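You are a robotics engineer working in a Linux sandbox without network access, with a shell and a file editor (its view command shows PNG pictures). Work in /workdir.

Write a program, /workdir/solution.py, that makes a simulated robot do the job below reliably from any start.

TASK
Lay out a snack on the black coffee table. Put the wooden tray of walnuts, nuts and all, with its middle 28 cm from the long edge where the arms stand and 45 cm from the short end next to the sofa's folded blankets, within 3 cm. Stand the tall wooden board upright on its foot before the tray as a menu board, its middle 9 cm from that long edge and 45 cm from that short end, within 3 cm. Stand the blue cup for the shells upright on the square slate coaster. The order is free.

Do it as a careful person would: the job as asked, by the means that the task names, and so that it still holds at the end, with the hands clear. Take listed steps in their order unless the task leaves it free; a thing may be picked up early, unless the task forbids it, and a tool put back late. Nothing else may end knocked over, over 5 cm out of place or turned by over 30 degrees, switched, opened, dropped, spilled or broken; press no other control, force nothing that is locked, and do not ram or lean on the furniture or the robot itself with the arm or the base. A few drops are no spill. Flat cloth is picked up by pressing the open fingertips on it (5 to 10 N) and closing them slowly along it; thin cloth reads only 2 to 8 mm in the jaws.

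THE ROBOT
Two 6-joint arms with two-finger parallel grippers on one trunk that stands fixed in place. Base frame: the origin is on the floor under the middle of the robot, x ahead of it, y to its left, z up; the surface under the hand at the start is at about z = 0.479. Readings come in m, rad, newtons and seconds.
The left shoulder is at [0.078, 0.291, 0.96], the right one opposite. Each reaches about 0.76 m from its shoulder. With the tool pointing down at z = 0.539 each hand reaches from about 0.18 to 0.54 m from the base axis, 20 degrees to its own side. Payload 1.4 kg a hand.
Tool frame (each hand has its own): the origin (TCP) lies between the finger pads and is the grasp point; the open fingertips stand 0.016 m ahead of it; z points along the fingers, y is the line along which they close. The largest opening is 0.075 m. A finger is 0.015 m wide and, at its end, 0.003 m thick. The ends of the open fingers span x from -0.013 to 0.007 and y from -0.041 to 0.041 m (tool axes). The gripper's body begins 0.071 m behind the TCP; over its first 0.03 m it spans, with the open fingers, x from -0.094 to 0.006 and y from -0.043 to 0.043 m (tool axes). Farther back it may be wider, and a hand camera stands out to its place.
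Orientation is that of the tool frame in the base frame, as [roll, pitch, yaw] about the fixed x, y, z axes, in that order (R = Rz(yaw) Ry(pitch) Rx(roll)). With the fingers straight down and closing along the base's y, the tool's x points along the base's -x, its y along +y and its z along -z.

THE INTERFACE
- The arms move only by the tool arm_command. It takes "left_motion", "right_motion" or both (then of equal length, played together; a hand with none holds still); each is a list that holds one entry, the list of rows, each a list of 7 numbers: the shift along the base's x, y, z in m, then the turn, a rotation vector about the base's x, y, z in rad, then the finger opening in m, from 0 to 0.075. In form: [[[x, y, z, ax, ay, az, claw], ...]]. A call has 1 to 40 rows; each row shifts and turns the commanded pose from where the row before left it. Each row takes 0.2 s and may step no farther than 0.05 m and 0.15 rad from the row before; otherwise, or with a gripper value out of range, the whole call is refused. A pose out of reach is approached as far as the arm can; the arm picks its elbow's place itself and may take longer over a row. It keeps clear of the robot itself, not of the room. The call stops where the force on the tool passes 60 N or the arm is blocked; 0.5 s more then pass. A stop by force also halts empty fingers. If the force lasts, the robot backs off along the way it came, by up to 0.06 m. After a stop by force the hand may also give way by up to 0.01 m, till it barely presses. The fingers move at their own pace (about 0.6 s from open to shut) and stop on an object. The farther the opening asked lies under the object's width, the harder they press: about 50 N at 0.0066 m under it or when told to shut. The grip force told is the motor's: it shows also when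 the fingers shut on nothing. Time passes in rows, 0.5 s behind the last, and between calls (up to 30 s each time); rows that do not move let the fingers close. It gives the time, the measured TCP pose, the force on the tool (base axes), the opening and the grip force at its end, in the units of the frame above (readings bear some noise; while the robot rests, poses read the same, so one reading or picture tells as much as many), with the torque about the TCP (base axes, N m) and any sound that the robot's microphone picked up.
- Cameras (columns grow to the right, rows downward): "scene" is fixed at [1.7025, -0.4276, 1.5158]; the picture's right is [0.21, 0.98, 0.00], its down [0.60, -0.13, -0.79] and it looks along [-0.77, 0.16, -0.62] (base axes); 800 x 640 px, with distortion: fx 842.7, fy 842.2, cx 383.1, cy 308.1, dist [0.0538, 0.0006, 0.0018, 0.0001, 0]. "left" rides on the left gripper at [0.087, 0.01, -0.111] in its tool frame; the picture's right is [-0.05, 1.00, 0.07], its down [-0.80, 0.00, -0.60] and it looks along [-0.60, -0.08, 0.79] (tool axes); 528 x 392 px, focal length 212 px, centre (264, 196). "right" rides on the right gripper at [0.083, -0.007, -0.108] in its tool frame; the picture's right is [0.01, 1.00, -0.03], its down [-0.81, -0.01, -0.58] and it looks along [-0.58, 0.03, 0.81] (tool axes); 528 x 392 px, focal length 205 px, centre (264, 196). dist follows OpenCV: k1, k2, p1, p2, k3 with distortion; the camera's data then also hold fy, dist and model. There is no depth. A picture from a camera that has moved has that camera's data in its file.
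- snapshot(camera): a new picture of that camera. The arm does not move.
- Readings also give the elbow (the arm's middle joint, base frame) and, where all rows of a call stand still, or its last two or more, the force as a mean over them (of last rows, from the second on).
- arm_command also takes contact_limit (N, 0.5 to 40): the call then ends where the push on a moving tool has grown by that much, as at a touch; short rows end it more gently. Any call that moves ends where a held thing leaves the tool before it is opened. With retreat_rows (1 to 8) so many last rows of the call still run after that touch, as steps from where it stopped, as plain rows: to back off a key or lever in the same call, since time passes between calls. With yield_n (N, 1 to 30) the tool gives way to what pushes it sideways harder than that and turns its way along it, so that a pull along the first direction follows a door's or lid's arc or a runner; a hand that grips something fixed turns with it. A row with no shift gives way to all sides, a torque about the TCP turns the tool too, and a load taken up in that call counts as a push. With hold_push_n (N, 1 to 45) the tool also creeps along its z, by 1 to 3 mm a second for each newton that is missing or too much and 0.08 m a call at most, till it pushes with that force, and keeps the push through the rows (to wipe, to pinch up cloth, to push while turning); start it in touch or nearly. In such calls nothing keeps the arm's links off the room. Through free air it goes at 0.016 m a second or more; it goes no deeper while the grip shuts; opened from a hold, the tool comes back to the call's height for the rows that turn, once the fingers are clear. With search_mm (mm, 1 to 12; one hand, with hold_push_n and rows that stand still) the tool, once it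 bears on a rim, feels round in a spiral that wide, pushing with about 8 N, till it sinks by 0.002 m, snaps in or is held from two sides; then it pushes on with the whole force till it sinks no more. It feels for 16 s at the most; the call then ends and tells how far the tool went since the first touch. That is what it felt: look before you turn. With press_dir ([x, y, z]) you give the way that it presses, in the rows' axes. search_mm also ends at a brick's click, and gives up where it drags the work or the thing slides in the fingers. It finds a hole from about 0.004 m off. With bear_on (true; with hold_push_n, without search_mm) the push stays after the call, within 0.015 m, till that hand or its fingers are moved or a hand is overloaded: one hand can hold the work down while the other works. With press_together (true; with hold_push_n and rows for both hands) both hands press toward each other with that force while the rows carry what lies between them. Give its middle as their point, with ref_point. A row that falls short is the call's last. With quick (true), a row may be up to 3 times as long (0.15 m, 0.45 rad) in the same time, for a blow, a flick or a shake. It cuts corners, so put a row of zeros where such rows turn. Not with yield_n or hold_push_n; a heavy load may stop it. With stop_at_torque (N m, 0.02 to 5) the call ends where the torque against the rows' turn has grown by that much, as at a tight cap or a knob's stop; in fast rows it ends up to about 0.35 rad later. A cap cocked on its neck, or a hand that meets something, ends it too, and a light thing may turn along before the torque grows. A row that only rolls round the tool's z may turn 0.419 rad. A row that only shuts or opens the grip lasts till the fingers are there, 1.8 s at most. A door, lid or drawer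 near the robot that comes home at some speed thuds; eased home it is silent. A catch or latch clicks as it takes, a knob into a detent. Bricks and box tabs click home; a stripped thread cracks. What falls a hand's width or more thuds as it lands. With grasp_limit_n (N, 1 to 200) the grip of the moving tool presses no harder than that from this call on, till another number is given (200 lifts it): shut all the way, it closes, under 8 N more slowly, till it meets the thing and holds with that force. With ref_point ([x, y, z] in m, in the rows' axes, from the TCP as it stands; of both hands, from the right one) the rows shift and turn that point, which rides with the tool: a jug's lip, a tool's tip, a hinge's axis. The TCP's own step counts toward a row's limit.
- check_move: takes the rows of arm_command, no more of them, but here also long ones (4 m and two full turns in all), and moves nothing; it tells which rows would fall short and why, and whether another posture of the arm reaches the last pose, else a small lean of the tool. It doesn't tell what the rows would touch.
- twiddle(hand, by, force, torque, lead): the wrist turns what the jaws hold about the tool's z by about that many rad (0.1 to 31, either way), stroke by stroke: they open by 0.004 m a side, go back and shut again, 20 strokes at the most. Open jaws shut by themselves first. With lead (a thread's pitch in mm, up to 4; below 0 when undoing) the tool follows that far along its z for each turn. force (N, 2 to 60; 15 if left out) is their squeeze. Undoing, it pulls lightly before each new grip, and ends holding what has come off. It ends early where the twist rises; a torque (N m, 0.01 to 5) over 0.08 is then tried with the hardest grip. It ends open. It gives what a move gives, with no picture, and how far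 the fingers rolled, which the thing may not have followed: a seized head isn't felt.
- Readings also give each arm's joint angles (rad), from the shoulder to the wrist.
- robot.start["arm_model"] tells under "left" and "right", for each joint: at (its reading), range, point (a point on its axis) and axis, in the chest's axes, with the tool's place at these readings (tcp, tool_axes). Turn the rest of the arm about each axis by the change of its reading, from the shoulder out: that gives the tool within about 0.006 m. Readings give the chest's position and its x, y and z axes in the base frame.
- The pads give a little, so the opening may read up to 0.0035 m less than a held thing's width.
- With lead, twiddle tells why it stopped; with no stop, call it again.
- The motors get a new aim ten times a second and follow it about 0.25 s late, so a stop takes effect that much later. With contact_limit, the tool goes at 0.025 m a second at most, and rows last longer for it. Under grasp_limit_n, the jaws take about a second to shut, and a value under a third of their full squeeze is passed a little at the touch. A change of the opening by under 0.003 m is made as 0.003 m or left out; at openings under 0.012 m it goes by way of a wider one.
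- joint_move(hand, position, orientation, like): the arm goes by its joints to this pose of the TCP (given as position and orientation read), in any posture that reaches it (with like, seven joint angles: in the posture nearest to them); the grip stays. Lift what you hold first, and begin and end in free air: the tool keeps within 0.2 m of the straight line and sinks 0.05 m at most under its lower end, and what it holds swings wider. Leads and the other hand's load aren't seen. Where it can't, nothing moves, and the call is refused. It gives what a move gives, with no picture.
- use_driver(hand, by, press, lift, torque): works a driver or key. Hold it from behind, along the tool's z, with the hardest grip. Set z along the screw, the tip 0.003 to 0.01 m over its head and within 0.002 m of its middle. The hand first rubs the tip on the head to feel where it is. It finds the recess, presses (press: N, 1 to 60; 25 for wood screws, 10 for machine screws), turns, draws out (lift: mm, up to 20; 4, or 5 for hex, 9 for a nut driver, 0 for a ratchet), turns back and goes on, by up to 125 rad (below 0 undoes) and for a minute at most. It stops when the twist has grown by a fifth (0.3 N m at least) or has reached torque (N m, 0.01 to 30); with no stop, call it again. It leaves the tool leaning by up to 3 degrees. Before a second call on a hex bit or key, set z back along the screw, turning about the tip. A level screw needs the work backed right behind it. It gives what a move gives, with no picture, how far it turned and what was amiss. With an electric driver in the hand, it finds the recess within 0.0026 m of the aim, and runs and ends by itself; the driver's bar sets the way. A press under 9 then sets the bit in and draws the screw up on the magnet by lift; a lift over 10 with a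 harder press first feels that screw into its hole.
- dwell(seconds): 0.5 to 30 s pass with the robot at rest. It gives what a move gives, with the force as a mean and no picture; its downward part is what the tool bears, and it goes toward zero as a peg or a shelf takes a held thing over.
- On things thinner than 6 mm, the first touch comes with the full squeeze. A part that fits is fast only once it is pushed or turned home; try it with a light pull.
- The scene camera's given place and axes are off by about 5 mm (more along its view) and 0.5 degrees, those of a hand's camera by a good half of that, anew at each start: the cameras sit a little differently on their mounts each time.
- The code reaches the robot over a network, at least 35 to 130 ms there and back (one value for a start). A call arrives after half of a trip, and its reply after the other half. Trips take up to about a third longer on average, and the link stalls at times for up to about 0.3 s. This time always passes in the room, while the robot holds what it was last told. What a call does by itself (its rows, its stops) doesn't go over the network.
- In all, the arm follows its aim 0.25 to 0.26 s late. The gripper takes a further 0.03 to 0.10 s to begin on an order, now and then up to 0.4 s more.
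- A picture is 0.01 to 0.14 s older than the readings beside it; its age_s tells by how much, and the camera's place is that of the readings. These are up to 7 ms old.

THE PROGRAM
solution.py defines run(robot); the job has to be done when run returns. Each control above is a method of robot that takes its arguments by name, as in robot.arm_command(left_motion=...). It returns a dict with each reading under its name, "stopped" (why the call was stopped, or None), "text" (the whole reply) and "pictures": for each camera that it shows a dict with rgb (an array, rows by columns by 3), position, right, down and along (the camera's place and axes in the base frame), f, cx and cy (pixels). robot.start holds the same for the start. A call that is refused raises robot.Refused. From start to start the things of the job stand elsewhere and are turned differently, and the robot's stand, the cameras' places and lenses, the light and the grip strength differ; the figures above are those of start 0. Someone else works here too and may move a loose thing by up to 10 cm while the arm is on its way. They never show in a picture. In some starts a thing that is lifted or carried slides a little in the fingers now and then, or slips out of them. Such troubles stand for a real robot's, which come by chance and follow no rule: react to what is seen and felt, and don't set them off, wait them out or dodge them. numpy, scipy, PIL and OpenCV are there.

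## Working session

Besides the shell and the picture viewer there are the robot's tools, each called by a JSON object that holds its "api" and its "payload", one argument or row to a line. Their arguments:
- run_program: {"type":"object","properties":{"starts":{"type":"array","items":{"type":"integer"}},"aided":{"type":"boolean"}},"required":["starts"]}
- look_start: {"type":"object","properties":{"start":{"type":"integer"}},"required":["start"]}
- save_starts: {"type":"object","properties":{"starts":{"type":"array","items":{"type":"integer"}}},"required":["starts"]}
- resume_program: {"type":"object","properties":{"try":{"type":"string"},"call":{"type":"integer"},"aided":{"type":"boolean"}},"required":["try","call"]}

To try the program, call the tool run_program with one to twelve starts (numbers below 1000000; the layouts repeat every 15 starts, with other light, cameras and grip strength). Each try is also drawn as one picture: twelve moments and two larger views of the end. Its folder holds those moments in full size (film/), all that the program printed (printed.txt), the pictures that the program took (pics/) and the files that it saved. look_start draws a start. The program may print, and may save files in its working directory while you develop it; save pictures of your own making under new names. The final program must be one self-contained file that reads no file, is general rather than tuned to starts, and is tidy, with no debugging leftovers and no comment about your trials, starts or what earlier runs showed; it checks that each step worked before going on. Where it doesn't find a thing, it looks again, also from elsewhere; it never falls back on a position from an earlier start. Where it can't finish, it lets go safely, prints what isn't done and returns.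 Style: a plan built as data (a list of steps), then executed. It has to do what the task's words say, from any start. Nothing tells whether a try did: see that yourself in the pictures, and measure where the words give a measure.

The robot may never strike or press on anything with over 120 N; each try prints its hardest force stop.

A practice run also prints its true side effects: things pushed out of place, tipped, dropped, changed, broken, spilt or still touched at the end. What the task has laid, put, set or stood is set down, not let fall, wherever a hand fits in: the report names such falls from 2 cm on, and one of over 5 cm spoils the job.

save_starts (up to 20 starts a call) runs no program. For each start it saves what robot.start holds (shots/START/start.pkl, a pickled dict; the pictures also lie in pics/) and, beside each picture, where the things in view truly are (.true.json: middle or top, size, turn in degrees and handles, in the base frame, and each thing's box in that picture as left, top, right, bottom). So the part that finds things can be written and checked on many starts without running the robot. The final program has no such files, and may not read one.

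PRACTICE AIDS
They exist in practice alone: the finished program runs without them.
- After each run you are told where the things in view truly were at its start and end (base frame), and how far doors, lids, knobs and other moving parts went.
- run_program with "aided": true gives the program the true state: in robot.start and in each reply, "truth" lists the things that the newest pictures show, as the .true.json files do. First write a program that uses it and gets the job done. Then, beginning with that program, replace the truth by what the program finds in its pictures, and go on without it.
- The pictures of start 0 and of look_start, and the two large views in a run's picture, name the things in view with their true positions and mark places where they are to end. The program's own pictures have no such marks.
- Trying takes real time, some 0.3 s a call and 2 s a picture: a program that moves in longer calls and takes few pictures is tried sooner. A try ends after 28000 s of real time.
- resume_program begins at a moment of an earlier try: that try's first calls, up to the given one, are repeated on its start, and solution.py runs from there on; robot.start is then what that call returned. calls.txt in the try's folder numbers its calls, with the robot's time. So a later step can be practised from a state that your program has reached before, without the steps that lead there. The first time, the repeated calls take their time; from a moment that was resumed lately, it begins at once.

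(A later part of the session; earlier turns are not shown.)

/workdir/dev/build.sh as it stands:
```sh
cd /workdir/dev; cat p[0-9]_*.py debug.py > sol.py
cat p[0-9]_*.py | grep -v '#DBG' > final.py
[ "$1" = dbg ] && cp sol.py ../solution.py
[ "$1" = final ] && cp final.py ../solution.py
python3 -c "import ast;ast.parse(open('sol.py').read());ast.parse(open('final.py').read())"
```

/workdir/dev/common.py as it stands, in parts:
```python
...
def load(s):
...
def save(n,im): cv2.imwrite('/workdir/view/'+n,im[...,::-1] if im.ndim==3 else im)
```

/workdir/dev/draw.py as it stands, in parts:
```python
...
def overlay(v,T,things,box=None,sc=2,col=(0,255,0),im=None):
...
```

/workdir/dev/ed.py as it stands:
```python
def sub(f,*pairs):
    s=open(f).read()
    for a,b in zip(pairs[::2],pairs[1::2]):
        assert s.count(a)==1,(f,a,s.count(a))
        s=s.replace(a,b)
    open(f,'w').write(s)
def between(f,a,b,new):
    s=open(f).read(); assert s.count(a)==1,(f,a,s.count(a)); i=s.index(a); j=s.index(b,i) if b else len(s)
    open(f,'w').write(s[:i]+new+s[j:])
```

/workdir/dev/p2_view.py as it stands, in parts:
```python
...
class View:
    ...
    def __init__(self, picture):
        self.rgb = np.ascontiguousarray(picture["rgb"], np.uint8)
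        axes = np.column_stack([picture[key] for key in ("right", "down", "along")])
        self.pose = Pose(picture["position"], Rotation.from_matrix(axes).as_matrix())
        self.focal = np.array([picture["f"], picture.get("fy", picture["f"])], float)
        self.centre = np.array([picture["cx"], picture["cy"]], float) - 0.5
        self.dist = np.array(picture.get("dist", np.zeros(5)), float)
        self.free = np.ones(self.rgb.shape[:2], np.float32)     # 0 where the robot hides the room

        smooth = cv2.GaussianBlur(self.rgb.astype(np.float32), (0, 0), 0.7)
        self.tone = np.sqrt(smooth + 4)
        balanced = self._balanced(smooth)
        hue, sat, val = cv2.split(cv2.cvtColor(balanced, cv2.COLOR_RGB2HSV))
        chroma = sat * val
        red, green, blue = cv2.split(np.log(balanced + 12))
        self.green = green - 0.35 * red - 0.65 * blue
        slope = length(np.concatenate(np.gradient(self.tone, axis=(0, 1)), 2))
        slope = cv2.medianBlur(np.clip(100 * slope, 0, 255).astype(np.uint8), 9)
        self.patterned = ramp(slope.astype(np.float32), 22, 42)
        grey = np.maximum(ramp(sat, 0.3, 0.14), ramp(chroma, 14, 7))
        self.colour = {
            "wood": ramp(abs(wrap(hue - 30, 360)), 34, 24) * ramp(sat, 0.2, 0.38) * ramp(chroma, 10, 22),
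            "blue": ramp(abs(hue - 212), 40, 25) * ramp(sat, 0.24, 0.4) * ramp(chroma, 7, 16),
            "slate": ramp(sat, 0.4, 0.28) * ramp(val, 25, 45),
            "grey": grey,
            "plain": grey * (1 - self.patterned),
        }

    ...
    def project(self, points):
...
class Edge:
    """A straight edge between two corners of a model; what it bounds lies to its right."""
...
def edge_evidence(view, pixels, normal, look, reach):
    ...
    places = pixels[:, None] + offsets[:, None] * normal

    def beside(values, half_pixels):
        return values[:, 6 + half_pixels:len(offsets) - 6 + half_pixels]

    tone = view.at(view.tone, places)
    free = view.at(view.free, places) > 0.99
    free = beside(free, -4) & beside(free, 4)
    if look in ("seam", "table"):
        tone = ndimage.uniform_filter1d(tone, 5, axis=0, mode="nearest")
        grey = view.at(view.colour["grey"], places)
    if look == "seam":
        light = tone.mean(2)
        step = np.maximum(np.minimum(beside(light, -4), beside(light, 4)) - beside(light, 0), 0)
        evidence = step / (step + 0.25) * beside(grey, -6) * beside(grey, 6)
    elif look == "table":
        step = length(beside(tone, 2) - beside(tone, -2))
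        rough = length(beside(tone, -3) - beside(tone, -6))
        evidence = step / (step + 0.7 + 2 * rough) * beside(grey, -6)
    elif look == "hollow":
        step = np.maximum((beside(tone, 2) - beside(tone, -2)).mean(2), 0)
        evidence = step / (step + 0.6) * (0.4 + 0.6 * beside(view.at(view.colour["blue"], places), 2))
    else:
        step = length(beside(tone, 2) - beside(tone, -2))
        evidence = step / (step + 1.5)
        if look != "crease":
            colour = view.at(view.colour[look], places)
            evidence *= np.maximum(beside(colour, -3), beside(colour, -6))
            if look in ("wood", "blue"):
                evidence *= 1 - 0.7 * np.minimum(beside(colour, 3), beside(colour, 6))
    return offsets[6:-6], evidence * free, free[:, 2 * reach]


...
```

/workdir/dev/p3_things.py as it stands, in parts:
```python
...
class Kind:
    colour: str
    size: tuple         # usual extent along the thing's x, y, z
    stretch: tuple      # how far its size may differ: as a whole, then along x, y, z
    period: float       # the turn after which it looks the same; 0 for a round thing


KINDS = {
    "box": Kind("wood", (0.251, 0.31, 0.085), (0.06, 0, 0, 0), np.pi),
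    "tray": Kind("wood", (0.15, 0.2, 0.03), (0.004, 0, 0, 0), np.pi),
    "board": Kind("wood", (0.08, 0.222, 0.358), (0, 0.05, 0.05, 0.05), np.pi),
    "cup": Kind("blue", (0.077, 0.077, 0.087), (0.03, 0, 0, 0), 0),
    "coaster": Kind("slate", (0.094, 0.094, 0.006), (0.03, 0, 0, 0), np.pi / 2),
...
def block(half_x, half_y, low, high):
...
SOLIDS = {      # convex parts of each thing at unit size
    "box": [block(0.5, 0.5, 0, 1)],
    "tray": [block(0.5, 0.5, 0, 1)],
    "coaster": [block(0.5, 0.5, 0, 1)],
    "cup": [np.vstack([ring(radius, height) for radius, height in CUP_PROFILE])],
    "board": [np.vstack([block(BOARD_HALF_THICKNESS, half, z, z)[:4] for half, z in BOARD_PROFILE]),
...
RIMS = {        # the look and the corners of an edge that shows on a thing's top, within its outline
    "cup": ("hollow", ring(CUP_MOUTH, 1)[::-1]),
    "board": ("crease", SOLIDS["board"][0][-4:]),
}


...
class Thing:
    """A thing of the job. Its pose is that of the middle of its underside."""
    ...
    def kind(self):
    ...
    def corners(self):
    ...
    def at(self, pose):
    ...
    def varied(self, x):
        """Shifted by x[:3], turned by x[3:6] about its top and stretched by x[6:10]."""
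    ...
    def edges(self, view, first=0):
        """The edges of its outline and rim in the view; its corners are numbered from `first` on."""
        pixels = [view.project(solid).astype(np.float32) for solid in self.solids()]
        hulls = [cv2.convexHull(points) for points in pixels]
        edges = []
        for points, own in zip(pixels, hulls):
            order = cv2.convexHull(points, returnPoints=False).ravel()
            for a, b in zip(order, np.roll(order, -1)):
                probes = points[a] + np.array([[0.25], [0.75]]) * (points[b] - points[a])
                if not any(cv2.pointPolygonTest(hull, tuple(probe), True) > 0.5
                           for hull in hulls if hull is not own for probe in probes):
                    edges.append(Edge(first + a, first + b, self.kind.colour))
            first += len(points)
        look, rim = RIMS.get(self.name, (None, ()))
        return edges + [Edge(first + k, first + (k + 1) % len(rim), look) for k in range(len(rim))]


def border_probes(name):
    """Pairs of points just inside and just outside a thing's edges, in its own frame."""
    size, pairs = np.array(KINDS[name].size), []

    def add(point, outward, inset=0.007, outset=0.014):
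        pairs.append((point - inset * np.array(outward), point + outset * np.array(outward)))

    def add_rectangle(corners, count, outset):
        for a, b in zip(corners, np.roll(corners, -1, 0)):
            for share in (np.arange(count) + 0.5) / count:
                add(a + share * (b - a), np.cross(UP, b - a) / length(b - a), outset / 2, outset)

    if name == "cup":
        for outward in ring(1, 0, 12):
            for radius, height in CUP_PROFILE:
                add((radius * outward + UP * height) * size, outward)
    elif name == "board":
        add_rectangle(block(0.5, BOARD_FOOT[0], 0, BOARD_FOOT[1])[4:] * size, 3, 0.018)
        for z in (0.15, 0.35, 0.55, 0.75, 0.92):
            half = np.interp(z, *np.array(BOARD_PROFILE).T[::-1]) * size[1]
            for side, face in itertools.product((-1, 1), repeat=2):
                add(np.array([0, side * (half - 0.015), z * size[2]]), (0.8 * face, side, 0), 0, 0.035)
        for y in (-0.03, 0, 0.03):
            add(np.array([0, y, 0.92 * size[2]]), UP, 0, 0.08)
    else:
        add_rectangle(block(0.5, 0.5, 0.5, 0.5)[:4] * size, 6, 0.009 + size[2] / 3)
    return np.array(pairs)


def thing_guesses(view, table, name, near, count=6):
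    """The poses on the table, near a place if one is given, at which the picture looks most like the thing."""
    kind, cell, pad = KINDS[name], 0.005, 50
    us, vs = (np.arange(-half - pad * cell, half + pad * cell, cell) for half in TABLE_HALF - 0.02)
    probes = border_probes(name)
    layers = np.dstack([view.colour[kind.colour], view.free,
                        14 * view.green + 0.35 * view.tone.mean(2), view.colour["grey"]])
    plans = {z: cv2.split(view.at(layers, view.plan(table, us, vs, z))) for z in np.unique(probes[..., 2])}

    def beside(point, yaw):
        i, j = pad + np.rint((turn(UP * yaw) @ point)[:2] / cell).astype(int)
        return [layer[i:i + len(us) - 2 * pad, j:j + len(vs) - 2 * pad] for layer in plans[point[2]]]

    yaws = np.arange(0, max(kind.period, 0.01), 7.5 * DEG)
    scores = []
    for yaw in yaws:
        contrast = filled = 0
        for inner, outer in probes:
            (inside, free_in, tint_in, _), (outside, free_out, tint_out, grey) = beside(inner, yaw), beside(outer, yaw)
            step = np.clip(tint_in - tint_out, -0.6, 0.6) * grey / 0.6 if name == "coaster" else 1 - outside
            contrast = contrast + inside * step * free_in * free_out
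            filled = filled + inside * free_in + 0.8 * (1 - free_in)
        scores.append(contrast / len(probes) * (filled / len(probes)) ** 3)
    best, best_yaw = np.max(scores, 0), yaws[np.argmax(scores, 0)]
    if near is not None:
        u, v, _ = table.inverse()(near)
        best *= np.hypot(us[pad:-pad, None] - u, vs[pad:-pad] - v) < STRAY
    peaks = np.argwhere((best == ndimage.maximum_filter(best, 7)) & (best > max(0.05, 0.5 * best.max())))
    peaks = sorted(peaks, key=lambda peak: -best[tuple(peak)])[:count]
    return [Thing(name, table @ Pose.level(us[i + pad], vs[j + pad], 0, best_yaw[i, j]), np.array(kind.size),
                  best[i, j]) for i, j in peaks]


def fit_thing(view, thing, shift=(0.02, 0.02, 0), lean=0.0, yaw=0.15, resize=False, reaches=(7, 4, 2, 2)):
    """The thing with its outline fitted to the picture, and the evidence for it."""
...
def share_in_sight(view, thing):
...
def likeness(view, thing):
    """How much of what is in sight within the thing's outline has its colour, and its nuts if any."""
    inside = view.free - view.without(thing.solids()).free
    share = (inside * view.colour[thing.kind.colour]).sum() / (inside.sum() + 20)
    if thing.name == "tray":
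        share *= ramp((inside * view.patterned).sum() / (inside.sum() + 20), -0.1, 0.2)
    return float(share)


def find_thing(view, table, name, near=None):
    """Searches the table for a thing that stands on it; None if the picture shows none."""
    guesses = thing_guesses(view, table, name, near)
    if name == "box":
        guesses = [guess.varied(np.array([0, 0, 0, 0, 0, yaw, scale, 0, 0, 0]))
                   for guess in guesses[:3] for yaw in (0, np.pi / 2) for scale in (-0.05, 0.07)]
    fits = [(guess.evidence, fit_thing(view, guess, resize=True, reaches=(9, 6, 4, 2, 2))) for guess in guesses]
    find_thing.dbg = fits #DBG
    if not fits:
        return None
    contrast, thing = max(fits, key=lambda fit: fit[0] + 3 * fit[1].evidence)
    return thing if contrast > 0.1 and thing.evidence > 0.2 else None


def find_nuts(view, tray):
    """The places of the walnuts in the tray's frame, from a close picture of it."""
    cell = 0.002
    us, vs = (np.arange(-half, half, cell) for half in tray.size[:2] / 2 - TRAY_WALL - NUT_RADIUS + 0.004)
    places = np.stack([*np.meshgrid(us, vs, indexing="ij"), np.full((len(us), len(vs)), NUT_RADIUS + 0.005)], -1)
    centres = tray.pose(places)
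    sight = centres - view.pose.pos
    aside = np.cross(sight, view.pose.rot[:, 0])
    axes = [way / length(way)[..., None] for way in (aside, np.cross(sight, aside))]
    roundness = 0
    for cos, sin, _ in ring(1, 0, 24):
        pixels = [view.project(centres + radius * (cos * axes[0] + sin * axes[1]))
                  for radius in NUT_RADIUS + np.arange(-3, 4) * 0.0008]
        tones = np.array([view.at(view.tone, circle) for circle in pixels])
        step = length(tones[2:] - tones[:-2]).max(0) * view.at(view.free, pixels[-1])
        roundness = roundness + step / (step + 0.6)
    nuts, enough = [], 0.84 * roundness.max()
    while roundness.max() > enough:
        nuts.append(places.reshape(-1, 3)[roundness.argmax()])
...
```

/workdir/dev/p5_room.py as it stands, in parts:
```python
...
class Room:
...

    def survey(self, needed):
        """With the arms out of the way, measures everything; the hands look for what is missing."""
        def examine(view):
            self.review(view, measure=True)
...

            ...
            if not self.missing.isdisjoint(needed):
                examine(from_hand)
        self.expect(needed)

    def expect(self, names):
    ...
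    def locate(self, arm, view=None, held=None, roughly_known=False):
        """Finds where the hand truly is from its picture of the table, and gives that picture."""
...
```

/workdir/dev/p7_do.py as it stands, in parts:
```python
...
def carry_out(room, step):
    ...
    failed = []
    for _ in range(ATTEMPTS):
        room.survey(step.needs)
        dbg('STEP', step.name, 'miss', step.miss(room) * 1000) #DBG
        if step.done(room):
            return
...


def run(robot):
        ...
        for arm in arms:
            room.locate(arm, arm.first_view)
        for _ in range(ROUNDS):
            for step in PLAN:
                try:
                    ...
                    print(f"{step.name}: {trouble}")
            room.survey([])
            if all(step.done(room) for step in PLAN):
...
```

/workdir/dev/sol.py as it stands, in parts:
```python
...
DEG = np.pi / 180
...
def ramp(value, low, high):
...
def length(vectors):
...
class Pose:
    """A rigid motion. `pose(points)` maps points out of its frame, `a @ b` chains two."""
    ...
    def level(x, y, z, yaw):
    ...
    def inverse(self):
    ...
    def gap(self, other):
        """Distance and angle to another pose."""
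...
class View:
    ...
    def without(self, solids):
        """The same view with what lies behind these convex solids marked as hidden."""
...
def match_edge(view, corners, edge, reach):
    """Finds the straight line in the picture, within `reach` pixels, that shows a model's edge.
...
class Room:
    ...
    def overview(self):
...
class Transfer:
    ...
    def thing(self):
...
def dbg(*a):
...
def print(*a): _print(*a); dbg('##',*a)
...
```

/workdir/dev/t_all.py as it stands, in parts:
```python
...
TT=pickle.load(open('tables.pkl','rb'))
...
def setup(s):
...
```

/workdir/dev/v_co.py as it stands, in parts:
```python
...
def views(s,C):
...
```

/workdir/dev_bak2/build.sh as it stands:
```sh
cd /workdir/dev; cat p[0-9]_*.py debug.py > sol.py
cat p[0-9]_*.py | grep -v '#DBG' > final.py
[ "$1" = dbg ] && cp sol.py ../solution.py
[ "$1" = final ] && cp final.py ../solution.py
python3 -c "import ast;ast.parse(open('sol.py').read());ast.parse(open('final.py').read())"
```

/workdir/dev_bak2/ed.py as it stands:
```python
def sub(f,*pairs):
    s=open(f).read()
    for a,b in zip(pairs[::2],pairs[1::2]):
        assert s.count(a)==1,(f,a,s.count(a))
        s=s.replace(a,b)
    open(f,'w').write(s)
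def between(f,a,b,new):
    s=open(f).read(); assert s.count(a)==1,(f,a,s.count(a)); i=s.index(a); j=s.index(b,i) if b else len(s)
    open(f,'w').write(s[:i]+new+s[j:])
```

View /workdir/view/show.png

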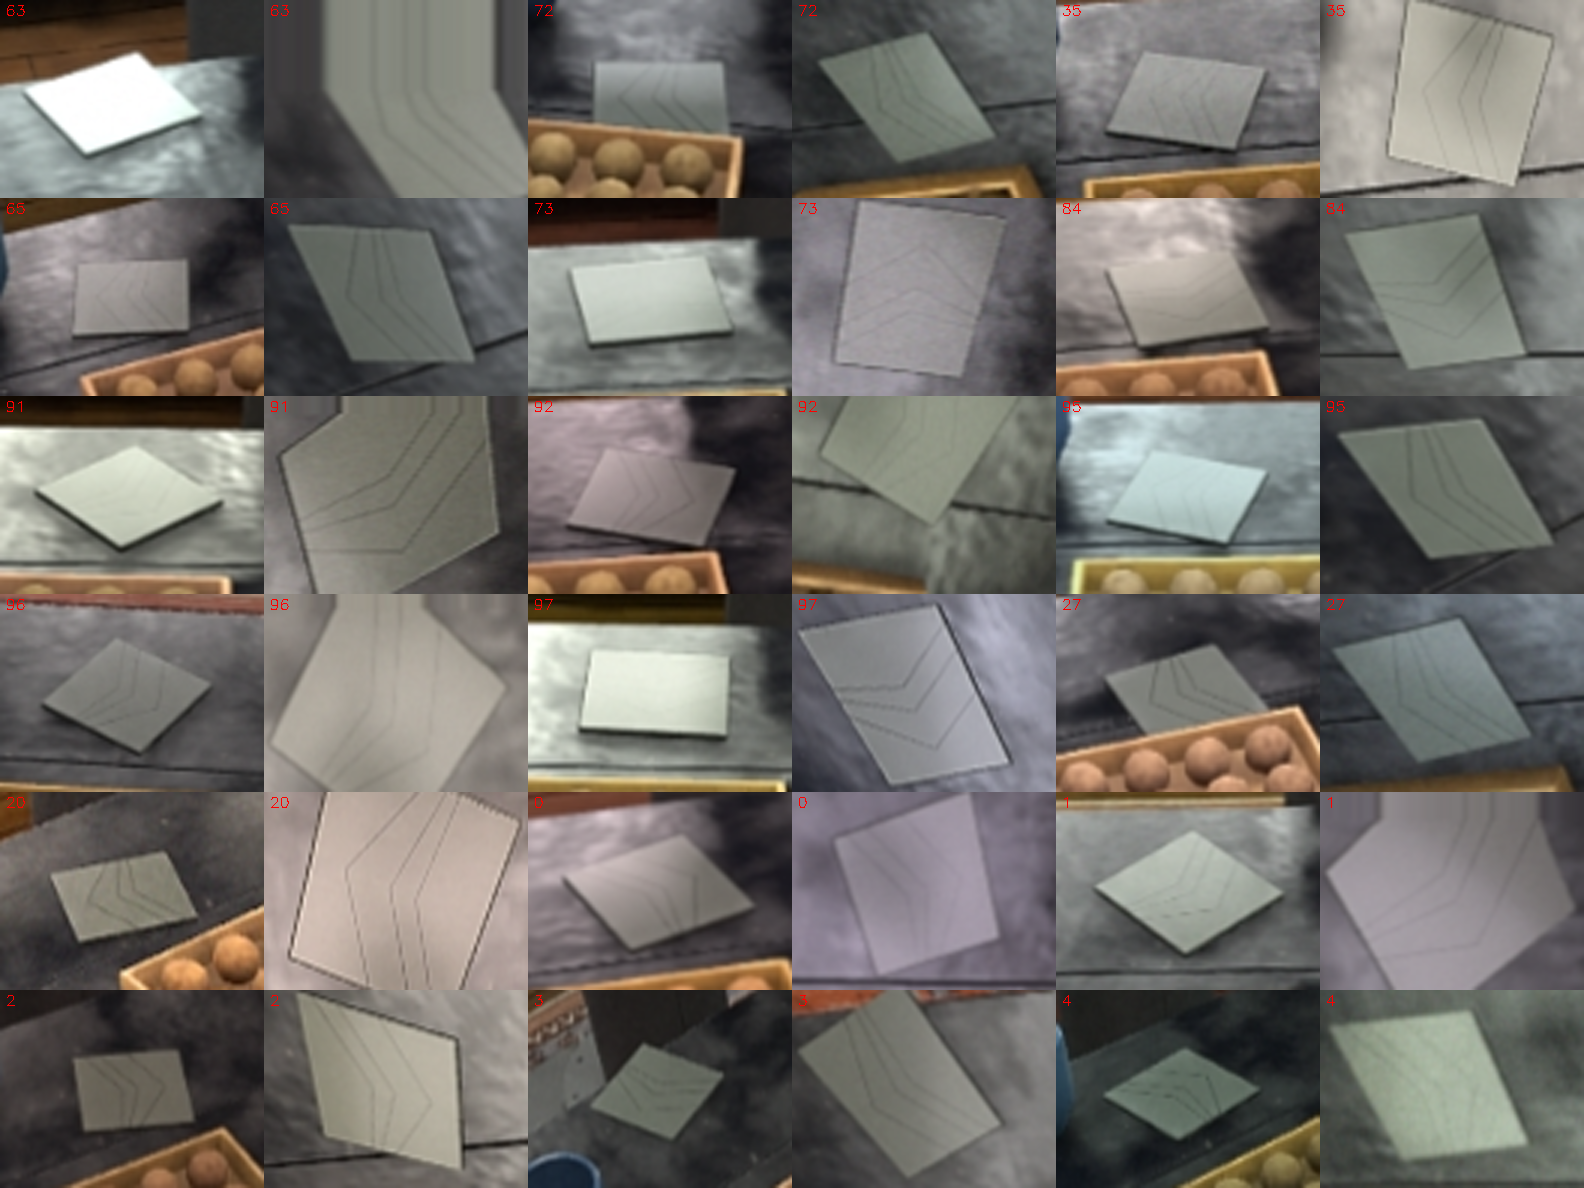

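```bash
cd /workdir && rm -rf dev_bak3 && cp -r dev dev_bak3 && cd dev && cat > /tmp/e3.py <<'E'
from ed import *
sub('p2_view.py','''        red, green, blue = cv2.split(np.log(balanced + 12))
        self.green = green - 0.35 * red - 0.65 * blue
        slope = length(np.concatenate(np.gradient(self.tone, axis=(0, 1)), 2))
        slope = cv2.medianBlur(np.clip(100 * slope, 0, 255).astype(np.uint8), 9)
        self.patterned = ramp(slope.astype(np.float32), 22, 42)
''','''        red, green, blue = cv2.split(np.log(balanced + 12))
        self.sheen = 14 * (green - 0.35 * red - 0.65 * blue) + 0.35 * self.tone.mean(2)     # slate has more than planks
        slope = length(np.concatenate(np.gradient(self.tone, axis=(0, 1)), 2))
        usual = cv2.medianBlur(np.clip(100 * slope, 0, 255).astype(np.uint8), 9).astype(np.float32) / 100
        self.patterned = ramp(usual, 0.22, 0.42)
        self.sharp = ramp(cv2.dilate(slope, None) - 1.5 * usual, 0.1, 0.5)
''',
'''    if look in ("seam", "table"):
''','''    if look in ("seam", "table", "slate"):
''',
'''    elif look == "hollow":
''','''    elif look == "slate":
        rough = length(beside(tone, -3) - beside(tone, -6))
        step = np.maximum(length(beside(tone, 2) - beside(tone, -2)) - 2 * rough, 0)
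        evidence = step / (step + 0.8) * beside(view.at(view.colour[look], places), -4)
    elif look == "hollow":
''',
'''            if look in ("wood", "blue"):
                evidence *= 1''','''            evidence *= 1''')
sub('p3_things.py',
'''    "board": ("crease", SOLIDS["board"][0][-4:]),
''','''    "board": ("crease", SOLIDS["board"][0][-4:]),
    "coaster": ("slate", SOLIDS["coaster"][0][-4:]),
''',
'''        look, rim = RIMS.get(self.name, (None, ()))
        return edges + [Edge(first + k, first + (k + 1) % len(rim), look) for k in range(len(rim))]
''','''        look, rim = RIMS.get(self.name, (None, ()))
        rim = [Edge(first + k, first + (k + 1) % len(rim), look) for k in range(len(rim))]
        return rim if self.name == "coaster" else edges + rim       # its low sides are as dark as the table
''',
'''    layers = np.dstack([view.colour[kind.colour], view.free,
                        14 * view.green + 0.35 * view.tone.mean(2), view.colour["grey"]])
''','''    layers = np.dstack([view.colour[kind.colour], view.free, view.sheen, view.sharp])
''',
'''            (inside, free_in, tint_in, _), (outside, free_out, tint_out, grey) = beside(inner, yaw), beside(outer, yaw)
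            step = np.clip(tint_in - tint_out, -0.6, 0.6) * grey / 0.6 if name == "coaster" else 1 - outside
''','''            (inside, free_in, sheen_in, _), (outside, free_out, sheen_out, _) = beside(inner, yaw), beside(outer, yaw)
            step = 1 - outside
            if name == "coaster":
                on_edge, well_within = (beside(inner + share * (outer - inner), yaw)[3] for share in (1 / 3, -0.8))
                step = (np.clip((sheen_in - sheen_out) / 0.6, -1, 1) * outside + on_edge - well_within) / 2
''',
'''    if thing.name == "tray":
        share *= ramp((inside * view.patterned).sum() / (inside.sum() + 20), -0.1, 0.2)
    return float(share)
''','''    patterned = (inside * view.patterned).sum() / (inside.sum() + 20)
    likeness.p = patterned #DBG
    return float(share * {"tray": ramp(patterned, -0.1, 0.2), "coaster": ramp(patterned, 0.9, 0.4)}.get(thing.name, 1))
''')
E
PYTHONPATH=. python3 /tmp/e3.py && sh build.sh dbg && cat > t_co.py <<'E'
from v_co import *
C=pickle.load(open('co.pkl','rb'))
def job(s):
    T,g,vs=views(s,C); out=[]
    for k,v in enumerate(vs):
        px=v.project(g.corners())
        if k and not((px>3).all() and (px<np.array(v.rgb.shape[1::-1])-3).all() and share_in_sight(v,g)>.8): continue
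        find_thing(v,T,'coaster'); F=find_thing.dbg
        for r,(c,t) in enumerate(F):
            likeness(v,t); d=1000*(T.inverse()(t.pose.pos)-T.inverse()(g.pose.pos))
            out.append((s,k,r,length(d[:2]),c,t.evidence,likeness.p,*d[:2],*(1000*T.inverse()(t.pose.pos)[:2])))
    return out
if __name__=='__main__':
    with Pool(2) as p: O=np.array(sum(p.map(job,sorted(C),chunksize=2),[]))
    np.save('co.npy',O); np.set_printoptions(precision=2,suppress=True,linewidth=200)
    for hand in (0,1):
        A=O[(O[:,1]>0)==hand]; M=[]
        for key in sorted(set(map(tuple,A[:,:2]))):
            a=A[(A[:,:2]==key).all(1)]; sc=a[:,4]+3*a[:,5]; t=a[:,3]<14; f=a[:,3]>25
            i=np.argmax(sc*t); j=np.argmax(sc*f)
            M.append((*key,(sc*t).max()-(sc*f).max(),*(a[i,[2,4,5,6,7,8]]*t.any()),*(a[j,[4,5,6,9,10]]*f.any())))
        M=np.array(M); print('hand' if hand else 'scene',len(M),'| margin rank c ev pat du dv | false c ev pat u v'); print(np.percentile(M[:,2:],[0,3,50,97,100],axis=0)); print(M[np.argsort(M[:,2])[:7]])
E
export OMP_NUM_THREADS=1; time python3 t_co.py
```

```text
scene 100 | margin rank c ev pat du dv | false c ev pat u v
[[  -0.23    0.      0.49    0.42    0.06   -4.12  -11.95    0.      0.      0.   -298.3  -554.04]
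 [   0.67    0.      0.59    0.59    0.12   -2.49   -7.45    0.44    0.4     0.14 -290.33 -550.54]
 [   1.25    0.      0.82    0.78    0.27   -0.91   -0.93    0.51    0.46    0.23 -227.56 -525.74]
 [   1.56    0.      0.9     0.82    0.41    0.56    1.55    0.56    0.51    0.48  231.91 -306.69]
 [   3.22    1.      0.91    0.83    0.6     1.38    2.22    0.58    0.53    0.5   233.25    0.  ]]
[[  72.      0.     -0.23    0.      0.49    0.42    0.6     0.57    0.03    0.46    0.5     0.31 -258.45 -528.54]
 [  95.      0.      0.45    0.      0.68    0.54    0.28   -4.12   -1.66    0.51    0.45    0.37 -149.45 -361.37]
 [  84.      0.      0.52    0.      0.67    0.56    0.28   -2.06    0.24    0.5     0.44    0.43 -179.42 -369.54]
 [  65.      0.      0.67    0.      0.67    0.6     0.32   -3.05   -0.86    0.49    0.43    0.48 -154.67 -534.8 ]
 [  35.      0.      0.83    0.      0.73    0.67    0.26   -1.98   -0.87    0.54    0.45    0.2  -276.66 -531.89]
 [   9.      0.      0.89    1.      0.55    0.77    0.12    0.11    0.87    0.51    0.49    0.23 -287.16 -537.44]
 [  96.      0.      0.89    0.      0.86    0.69    0.21   -0.97   -3.8     0.58    0.49    0.23 -278.43 -535.47]]
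hand 173 | margin rank c ev pat du dv | false c ev pat u v
[[  -3.31    0.      0.      0.      0.     -2.79  -13.59    0.      0.      0.   -310.68 -567.36]
 [  -3.09    0.      0.      0.      0.     -1.74  -13.28    0.      0.      0.   -286.32 -546.06]
 [   1.45    0.      0.88    0.76    0.12    0.     -1.22    0.46    0.34    0.13 -119.49  -71.16]
 [   3.34    0.      0.96    0.82    0.25    1.74    8.56    0.81    0.75    0.54   -0.     -0.  ]
 [   3.42    2.      0.99    0.84    0.33    8.12   12.58    0.96    0.81    0.97  221.57  430.54]]
[[  77.      1.     -3.31    0.      0.      0.      0.     -0.     -0.      0.91    0.8     0.15 -266.45  -33.9 ]
 [  47.      1.     -3.27    0.      0.      0.      0.     -0.     -0.      0.85    0.81    0.15 -266.04  -33.71]
 [  60.      2.     -3.23    0.      0.      0.      0.     -0.     -0.      0.96    0.76    0.13 -245.81  -80.98]
 [  14.      1.     -3.2     0.      0.      0.      0.     -0.     -0.      0.81    0.8     0.1  -247.21  -91.75]
 [   5.      2.     -3.14    0.      0.      0.      0.      0.     -0.      0.76    0.79    0.2  -184.99 -154.15]
 [  35.      2.     -3.1     0.      0.      0.      0.      0.     -0.      0.82    0.76    0.16 -183.3  -163.1 ]
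 [  48.      1.     -3.07    0.      0.      0.      0.     -0.      0.      0.85    0.74    0.19 -310.68  -37.13]]
real	0m24.076s
user	0m45.477s
sys	0m1.170s
```

```bash
cd /workdir/dev && cat > /tmp/e4.py <<'E'
from ed import *
sub('p3_things.py','''    patterned = (inside * view.patterned).sum() / (inside.sum() + 20)
    likeness.p = patterned #DBG
    return float(share * {"tray": ramp(patterned, -0.1, 0.2), "coaster": ramp(patterned, 0.9, 0.4)}.get(thing.name, 1))
''','''    if thing.name == "tray":
        share *= ramp((inside * view.patterned).sum() / (inside.sum() + 20), -0.1, 0.2)
    return float(share)
''')
sub('t_co.py','likeness(v,t); d=','''w=sorted([m[3].mean() for m in [match_edge(v,t.corners(),e,1) for e in t.edges(v)] if m and len(m[3])>2]+[1,1]); d=''','likeness.p','(w[0]+w[1])/2')
E
PYTHONPATH=. python3 /tmp/e4.py && sh build.sh dbg && OMP_NUM_THREADS=1 python3 t_co.py | head -13; cat > v_box.py <<'E'
from t_all import *
from draw import overlay,save
s=int(sys.argv[1]); room,th=setup(s); v=room.overview(); T=room.table
G=thing_guesses(v,T,'box',None)
for g in G: print(1000*T.inverse()(g.pose.pos),(g.pose.yaw-T.yaw)/DEG,g.evidence)
find_thing(v,T,'box')
for c,t in find_thing.dbg: print(1000*T.inverse()(t.pose.pos),round((t.pose.yaw-T.yaw)/DEG),t.size*1000,round(t.evidence,2))
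save('show.png',np.hstack([overlay(v,T,G[:3],sc=1),np.dstack([v.colour['wood']*255]*3).astype(np.uint8)]))
E
python3 v_box.py 83
```

```text
scene 100 | margin rank c ev pat du dv | false c ev pat u v
[[   0.35    0.      0.49    0.54    0.31   -4.12  -11.95    0.      0.      0.   -290.31 -551.25]
 [   0.62    0.      0.59    0.65    0.52   -2.49   -7.45    0.43    0.43    0.02 -283.15 -548.95]
 [   1.18    0.      0.82    0.78    0.78   -0.91   -0.93    0.49    0.49    0.19 -147.33 -530.09]
 [   1.44    0.      0.9     0.82    0.84    0.56    1.55    0.56    0.54    0.3   227.18 -351.45]
 [   3.22    1.      0.91    0.83    0.85    1.38    2.22    0.58    0.57    0.37  232.61    0.  ]]
[[  95.      0.      0.35    0.      0.68    0.54    0.31   -4.12   -1.66    0.43    0.51    0.23 -156.19 -537.67]
 [  84.      0.      0.44    0.      0.67    0.56    0.43   -2.06    0.24    0.5     0.47    0.31 -179.42 -369.54]
 [  65.      0.      0.44    0.      0.67    0.6     0.34   -3.05   -0.86    0.49    0.51    0.22 -154.67 -534.8 ]
 [  72.      0.      0.63    0.      0.49    0.7     0.73    0.57    0.03    0.46    0.5     0.14 -258.45 -528.54]
 [  92.      0.      0.68    0.      0.71    0.65    0.53   -0.12   -4.98    0.49    0.5     0.21 -135.45 -487.57]
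 [   9.      0.      0.74    1.      0.55    0.77    0.76    0.11    0.87    0.53    0.53    0.24 -172.29 -537.68]
 [  35.      0.      0.83    0.      0.73    0.67    0.67   -1.98   -0.87    0.54    0.45    0.04 -276.66 -531.89]]
[150. 110.   0.] 89.99999999999999 0.7014297
[180. 110.   0.] 89.99999999999999 0.6002759
[160.  55.   0.] 22.5 0.56465054
[205.  25.   0.] 0.0 0.52952015
[155. -45.   0.] 89.99999999999999 0.51008946
[170. -25.   0.] 97.49999999999997 0.5067913
[171.1 125.4   0. ] 92 [222.9 275.3  75.5] 0.17
[147.7 118.8   0. ] 92 [261.1 322.4  88.4] 0.07
[146.3  93.9   0. ] -178 [223.2 275.7  75.6] 0.15
[151.9  98.1   0. ] -178 [230.4 284.5  78. ] 0.14
[171.2 125.1   0. ] 92 [222.8 275.2  75.5] 0.17
[206.7  88.4   0. ] 92 [259.2 320.1  87.8] 0.08
[177.9 118.4   0. ] -178 [261.9 323.5  88.7] 0.16
[177.9 118.5   0. ] -178 [262.2 323.8  88.8] 0.16
[171.4  51.4   0. ] 13 [242.7 299.8  82.2] 0.11
[168.5  37.9   0. ] 16 [259.  319.9  87.7] 0.09
[158.6  43.3   0. ] 107 [243.1 300.3  82.3] 0.07
[156.1  61.5   0. ] 110 [264.4 326.6  89.5] 0.06
```

View /workdir/view/show.png

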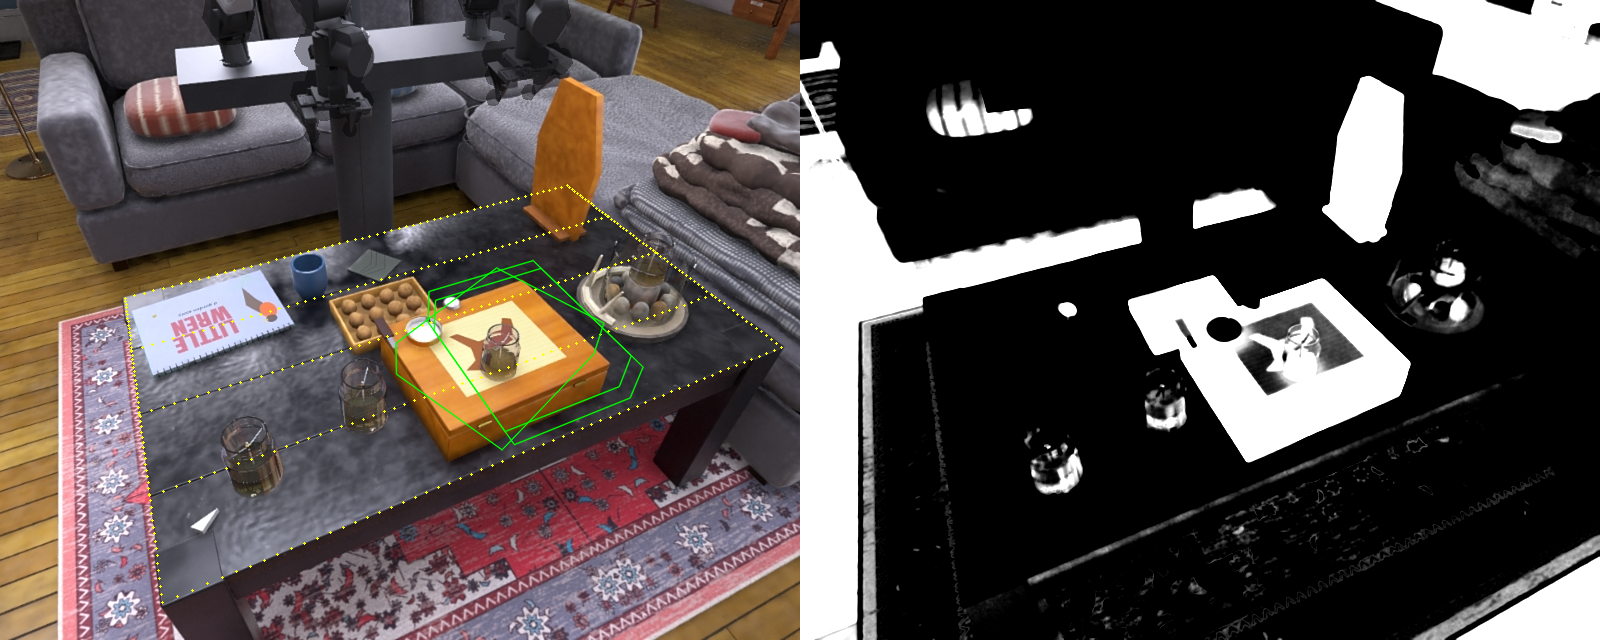

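```bash
cd /workdir/dev && cat > /tmp/e5.py <<'E'
from ed import *
sub('p3_things.py','''    else:
        add_rectangle(block(0.5, 0.5, 0.5, 0.5)''','''    elif name == "box":
        for height in (0.05, 0.95):
            add_rectangle(block(0.46, 0.46, height, height)[:4] * size, 4, 0.024)
    else:
        add_rectangle(block(0.5, 0.5, 0.5, 0.5)''')
E
PYTHONPATH=. python3 /tmp/e5.py && sh build.sh dbg && cat > t_box.py <<'E'
from v_co import *
C=pickle.load(open('co.pkl','rb'))
def job(s):
    room,th=setup(s); v=room.overview(); T=room.table
    b=find_thing(v,T,'box'); F=find_thing.dbg
    k=[i for i,x in enumerate(F) if b and x[1].evidence>b.evidence-.03]
    T,g,vs=views(s,C); fs=[]
    for h in vs:
        find_thing(h.without([g.pose(block(.07,.07,0,.01))]),T,'coaster'); fs.append(max([(c+3*t.evidence,c,t.evidence) for c,t in find_thing.dbg if t.pose.gap(g.pose)[0]>.06],default=(0,0,0)))
    return (s,b.evidence if b else 0,k[0] if k else -1,len(k),*(1000*T.inverse()(b.pose.pos)[:2] if b else (0,0)),*np.ravel(fs))
if __name__=='__main__':
    with Pool(2) as p: O=np.array(p.map(job,sorted(C),chunksize=2))
    np.set_printoptions(precision=2,suppress=True,linewidth=200)
    print(np.percentile(O,[0,3,50,97,100],axis=0)); print(np.bincount(O[:,2].astype(int)+1))
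    print([tuple(np.ptp(O[O[:,0]%15==l][:,4:6],axis=0).round().astype(int).tolist()) for l in range(15)])
E
OMP_NUM_THREADS=1 python3 t_box.py
```

```text
[[  0.     0.29   0.     1.   162.46 -29.34   1.77   0.4    0.43   1.47   0.31   0.37   1.11   0.25   0.27]
 [  2.97   0.35   0.     1.   164.33 -26.05   1.79   0.42   0.44   1.57   0.33   0.4    1.2    0.26   0.28]
 [ 49.5    0.46   0.     2.   182.47  19.84   1.96   0.49   0.49   1.87   0.46   0.48   1.69   0.36   0.43]
 [ 96.03   0.59   8.03   5.03 198.75  71.64   2.14   0.55   0.55   2.14   0.55   0.54   2.15   0.5    0.59]
 [ 99.     0.66   9.     6.   199.48  80.39   2.17   0.58   0.59   2.22   0.57   0.57   2.63   0.56   0.79]]
[ 0 84  0  3  1  5  1  0  0  3  3]
[(3, 5), (2, 6), (2, 9), (4, 14), (2, 5), (2, 13), (7, 62), (3, 5), (3, 4), (2, 3), (11, 62), (2, 3), (4, 3), (3, 8), (2, 4)]
```

```bash
cd /workdir/dev && cat > /tmp/b.py <<'E'
from t_all import *
for s in [x for x in range(100) if x%15 in (6,10)]:
    room,th=setup(s); v=room.overview(); T=room.table
    t=find_thing(v,T,'box'); print(s,1000*T.inverse()(t.pose.pos),round((t.pose.yaw-T.yaw)/DEG),t.size*1000,round(t.evidence,2),[(*(1000*T.inverse()(g.pose.pos))[:2].round().astype(int).tolist(),round((g.pose.yaw-T.yaw)/DEG),round(float(g.evidence),2)) for g in thing_guesses(v,T,'box',None)])
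E
PYTHONPATH=. python3 /tmp/b.py
```

```text
Traceback (most recent call last):
  File "/tmp/b.py", line 1, in <module>
    from t_all import *
  File "/workdir/dev/t_all.py", line 1, in <module>
    from common import *; import sol; from sol import *; from builtins import print
    ^^^^^^^^^^^^^^^^^^^^
  File "/workdir/dev/common.py", line 1, in <module>
    import json,pickle,sys,numpy as np,cv2
ModuleNotFoundError: No module named 'cv2'
```

```bash
cd /workdir/dev && cp /tmp/b.py t_b.py && python3 t_b.py
```

```text
6 [181.3 -24.9   0. ] -3 [269.3 332.6  91.2] 0.46 [(185, 40, 90, 0.29), (185, -85, 90, 0.27), (185, -50, 7, 0.26), (135, -85, 52, 0.25), (190, -5, 0, 0.22), (210, -10, 172, 0.21)]
10 [184.6  18.6   0. ] 2 [271.8 335.7  92.1] 0.48 [(185, 80, 90, 0.45), (185, -35, 90, 0.43), (215, 40, 0, 0.25)]
21 [176.   33.1   0. ] 87 [228.1 281.7  77.3] 0.35 [(180, -80, 82, 0.4), (190, 35, 82, 0.34), (90, -75, 75, 0.25), (185, -10, 172, 0.24), (255, -50, 165, 0.21), (220, 40, 60, 0.21)]
25 [175.8  76.6   0. ] 92 [229.4 283.3  77.7] 0.42 [(180, 80, 97, 0.47), (190, -35, 90, 0.4), (140, 75, 90, 0.27), (215, 40, 7, 0.27)]
36 [181.1  31.9   0. ] 87 [224.7 277.6  76.1] 0.35 [(180, 35, 82, 0.51), (175, -75, 82, 0.36), (180, -20, 15, 0.26), (210, -15, 172, 0.26)]
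40 [185.1  71.5   0. ] 92 [225.6 278.7  76.4] 0.29 [(185, 70, 97, 0.52), (310, 80, 90, 0.29), (200, -35, 90, 0.28)]
51 [178.2  28.5   0. ] 87 [227.6 281.1  77.1] 0.37 [(185, 25, 82, 0.4), (115, 35, 90, 0.25), (190, -85, 82, 0.24), (205, -15, 0, 0.24), (110, 15, 90, 0.23), (135, -20, 128, 0.22)]
55 [182.7  19.4   0. ] 2 [272.1 336.   92.1] 0.51 [(185, 85, 90, 0.47), (180, -30, 82, 0.43), (205, 0, 8, 0.36), (90, -60, 112, 0.24)]
66 [179.1 -29.3   0. ] 177 [268.2 331.3  90.8] 0.44 [(185, 35, 90, 0.35), (175, -85, 90, 0.34), (155, -95, 52, 0.34), (175, -65, 68, 0.33), (155, -40, 172, 0.25), (205, -30, 135, 0.2)]
70 [175.   76.6   0. ] 92 [229.9 284.   77.9] 0.36 [(185, 80, 90, 0.46), (185, -35, 90, 0.35), (120, 75, 90, 0.27)]
81 [182.6 -23.6   0. ] -3 [268.6 331.8  91. ] 0.52 [(185, 20, 82, 0.6), (205, -50, 0, 0.45), (175, -80, 82, 0.44), (210, -5, 0, 0.42), (170, -20, 45, 0.34)]
85 [174.5  80.4   0. ] 92 [230.  284.   77.9] 0.34 [(185, 85, 90, 0.29), (185, -25, 90, 0.24), (80, -65, 112, 0.23), (215, -5, 8, 0.23), (140, -30, 75, 0.21), (180, 5, 8, 0.2)]
96 [178.5  28.4   0. ] 87 [227.4 280.9  77. ] 0.39 [(185, 20, 90, 0.41), (140, 20, 82, 0.33), (180, -80, 82, 0.28), (100, -80, 75, 0.24), (205, -10, 0, 0.23), (185, -10, 172, 0.23)]
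```

```bash
cd /workdir/dev && cat > /tmp/e6.py <<'E'
from ed import *
sub('p3_things.py','def thing_guesses(view, table, name, near, count=6):','def thing_guesses(view, table, name, near, scale):',
'    probes = border_probes(name)\n','    probes = scale * border_probes(name)\n',
'''[:count]
    return [Thing(name, table @ Pose.level(us[i + pad], vs[j + pad], 0, best_yaw[i, j]), np.array(kind.size),
                  best[i, j]) for i, j in peaks]
''','''[:6]
    return [Thing(name, table @ Pose.level(us[i + pad], vs[j + pad], 0, best_yaw[i, j]),
                  np.multiply(scale, kind.size), best[i, j]) for i, j in peaks]
''',
'''    guesses = thing_guesses(view, table, name, near)
    if name == "box":
        guesses = [guess.varied(np.array([0, 0, 0, 0, 0, yaw, scale, 0, 0, 0]))
                   for guess in guesses[:3] for yaw in (0, np.pi / 2) for scale in (-0.05, 0.07)]
''','''    guesses = [guess for scale in KINDS[name].scales for guess in thing_guesses(view, table, name, near, scale)]
''',
'''0 for a round thing
''','''0 for a round thing
    scales: tuple = (1,)    # the sizes at which it is searched for
''',
'(0.06, 0, 0, 0), np.pi),','(0.06, 0, 0, 0), np.pi, scales=(0.92, 1, 1.08)),')
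E
PYTHONPATH=. python3 /tmp/e6.py && sh build.sh dbg && cat > t_box2.py <<'E'
from t_all import *
import time
def job(s):
    room,th=setup(s); v=room.overview(); T=room.table; t=time.time()
    b=find_thing(v,T,'box'); F=find_thing.dbg; t=time.time()-t
    k=[x[0] for i,x in enumerate(F) if b and x[1].pose.gap(b.pose)[0]<.006]
    oth=max([x[0]+3*x[1].evidence for x in F if x[1].pose.gap(b.pose)[0]>.025],default=0)
    return (s,b.evidence,max(k),len(k),*(1000*T.inverse()(b.pose.pos)[:2]),max(k)+3*b.evidence-oth,b.size[0]/.251,t)
if __name__=='__main__':
    with Pool(2) as p: O=np.array(p.map(job,sorted(TT),chunksize=2))
    np.set_printoptions(precision=2,suppress=True,linewidth=200)
    print(np.percentile(O,[0,3,50,97,100],axis=0))
    print([tuple(np.ptp(O[O[:,0]%15==l][:,4:6],axis=0).round().astype(int).tolist()) for l in range(15)])
E
export OMP_NUM_THREADS=1; python3 t_box2.py; cp p3_things.py /tmp/p3_new.py; python3 - <<'E'
from ed import *
sub('p3_things.py','''    elif name == "box":
        for height in (0.05, 0.95):
            add_rectangle(block(0.46, 0.46, height, height)[:4] * size, 4, 0.024)
''','')
E
sh build.sh dbg; python3 t_box2.py
```

```text
[[  0.     0.29   0.31   1.   162.47 -29.53   0.05   0.8    0.3 ]
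 [  2.97   0.4    0.38   1.   164.37 -26.94   0.14   0.94   0.33]
 [ 49.5    0.47   0.53   3.   182.55  19.59   0.41   0.97   0.45]
 [ 96.03   0.59   0.72   5.   198.95  55.75   0.63   1.08   0.59]
 [ 99.     0.66   0.95   6.   200.07  58.58   0.92   1.09   0.61]]
[(3, 5), (2, 6), (2, 9), (4, 14), (2, 5), (2, 13), (4, 6), (4, 5), (3, 4), (3, 56), (2, 5), (2, 3), (4, 3), (3, 8), (2, 4)]
[[  0.     0.32   0.54   1.   162.41 -29.51   0.01   0.91   0.25]
 [  2.97   0.39   0.59   1.   164.39 -26.93   0.1    0.94   0.28]
 [ 49.5    0.46   0.81   4.   182.52  19.57   0.47   0.97   0.39]
 [ 96.03   0.59   0.92   8.   198.71  55.81   1.22   1.08   0.51]
 [ 99.     0.66   1.     9.   199.41  58.53   1.38   1.09   0.56]]
[(3, 5), (2, 6), (2, 9), (4, 14), (2, 5), (2, 13), (4, 58), (3, 5), (3, 4), (2, 3), (2, 6), (2, 3), (4, 3), (3, 8), (2, 4)]
```

```bash
cd /workdir/dev && cat > /tmp/e7.py <<'E'
from ed import *
between('p3_things.py','def find_thing(','def find_nuts','''def find_thing(view, table, name, near=None):
    """Searches the table for a thing that stands on it; None if the picture shows none."""
    # All over the table, a corner of the book or a patch of glare makes a passable coaster.
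    least_contrast, best_score = (0.42, 2.25) if name == "coaster" and near is None else (0.1, 0.0)
    best = None
    find_thing.dbg = [] #DBG
    for scale in KINDS[name].scales:
        for guess in thing_guesses(view, table, name, near, scale):
            thing = fit_thing(view, guess, resize=True, reaches=(9, 6, 4, 2, 2))
            find_thing.dbg.append((guess.evidence, thing)) #DBG
            score = scale * (guess.evidence + 3 * thing.evidence)
            if score > best_score and guess.evidence > least_contrast and thing.evidence > 0.2:
                best, best_score = thing, score
    return best


''')
sub('p5_room.py','''    def survey(self, needed):
        """With the arms out of the way, measures everything; the hands look for what is missing."""
''','''    def survey(self, needed=()):
        """With the arms out of the way, measures everything; the hands look for what is needed and missing."""
''','''                examine(from_hand)
        self.expect(needed)
''','''                examine(from_hand)
''')
sub('p7_do.py','''        room.survey(step.needs)
''','''        room.survey(step.needs)
        room.expect(step.needs)
''','''            room.locate(arm, arm.first_view)
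''','''            room.locate(arm, arm.first_view)
        room.survey(KINDS)
''','room.survey([])','room.survey()')
E
PYTHONPATH=. python3 /tmp/e7.py && sh build.sh dbg; cat t_table.py | tail -3
```

```text
    print(s,1000*(T.pos-o),'%.1f'%(T.yaw/DEG-th['coffee table top']['yaw']-90),'%.2f %.2f'%(best,other),end='\n' if s%3==2 else ' | ')
print(time.time()-t)
if len(sys.argv)==1: pickle.dump(out,open('tables.pkl','wb'))
```

{"api": "save_starts", "payload": {
  "starts": [100,101,102,103,104,105,106,107,108,109,110,111,112,113,114,115,116,117,118,119]
}}

```text
shots/100: start.pkl, pics/000_scene.true.json, pics/000_right.true.json, pics/000_left.true.json
shots/101: start.pkl, pics/000_scene.true.json, pics/000_right.true.json, pics/000_left.true.json
shots/102: start.pkl, pics/000_scene.true.json, pics/000_right.true.json, pics/000_left.true.json
shots/103: start.pkl, pics/000_scene.true.json, pics/000_right.true.json, pics/000_left.true.json
shots/104: start.pkl, pics/000_scene.true.json, pics/000_right.true.json, pics/000_left.true.json
shots/105: start.pkl, pics/000_scene.true.json, pics/000_right.true.json, pics/000_left.true.json
shots/106: start.pkl, pics/000_scene.true.json, pics/000_right.true.json, pics/000_left.true.json
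shots/107: start.pkl, pics/000_scene.true.json, pics/000_right.true.json, pics/000_left.true.json
shots/108: start.pkl, pics/000_scene.true.json, pics/000_right.true.json, pics/000_left.true.json
shots/109: start.pkl, pics/000_scene.true.json, pics/000_right.true.json, pics/000_left.true.json
shots/110: start.pkl, pics/000_scene.true.json, pics/000_right.true.json, pics/000_left.true.json
shots/111: start.pkl, pics/000_scene.true.json, pics/000_right.true.json, pics/000_left.true.json
shots/112: start.pkl, pics/000_scene.true.json, pics/000_right.true.json, pics/000_left.true.json
shots/113: start.pkl, pics/000_scene.true.json, pics/000_right.true.json, pics/000_left.true.json
shots/114: start.pkl, pics/000_scene.true.json, pics/000_right.true.json, pics/000_left.true.json
shots/115: start.pkl, pics/000_scene.true.json, pics/000_right.true.json, pics/000_left.true.json
shots/116: start.pkl, pics/000_scene.true.json, pics/000_right.true.json, pics/000_left.true.json
shots/117: start.pkl, pics/000_scene.true.json, pics/000_right.true.json, pics/000_left.true.json
shots/118: start.pkl, pics/000_scene.true.json, pics/000_right.true.json, pics/000_left.true.json
shots/119: start.pkl, pics/000_scene.true.json, pics/000_right.true.json, pics/000_left.true.json
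```

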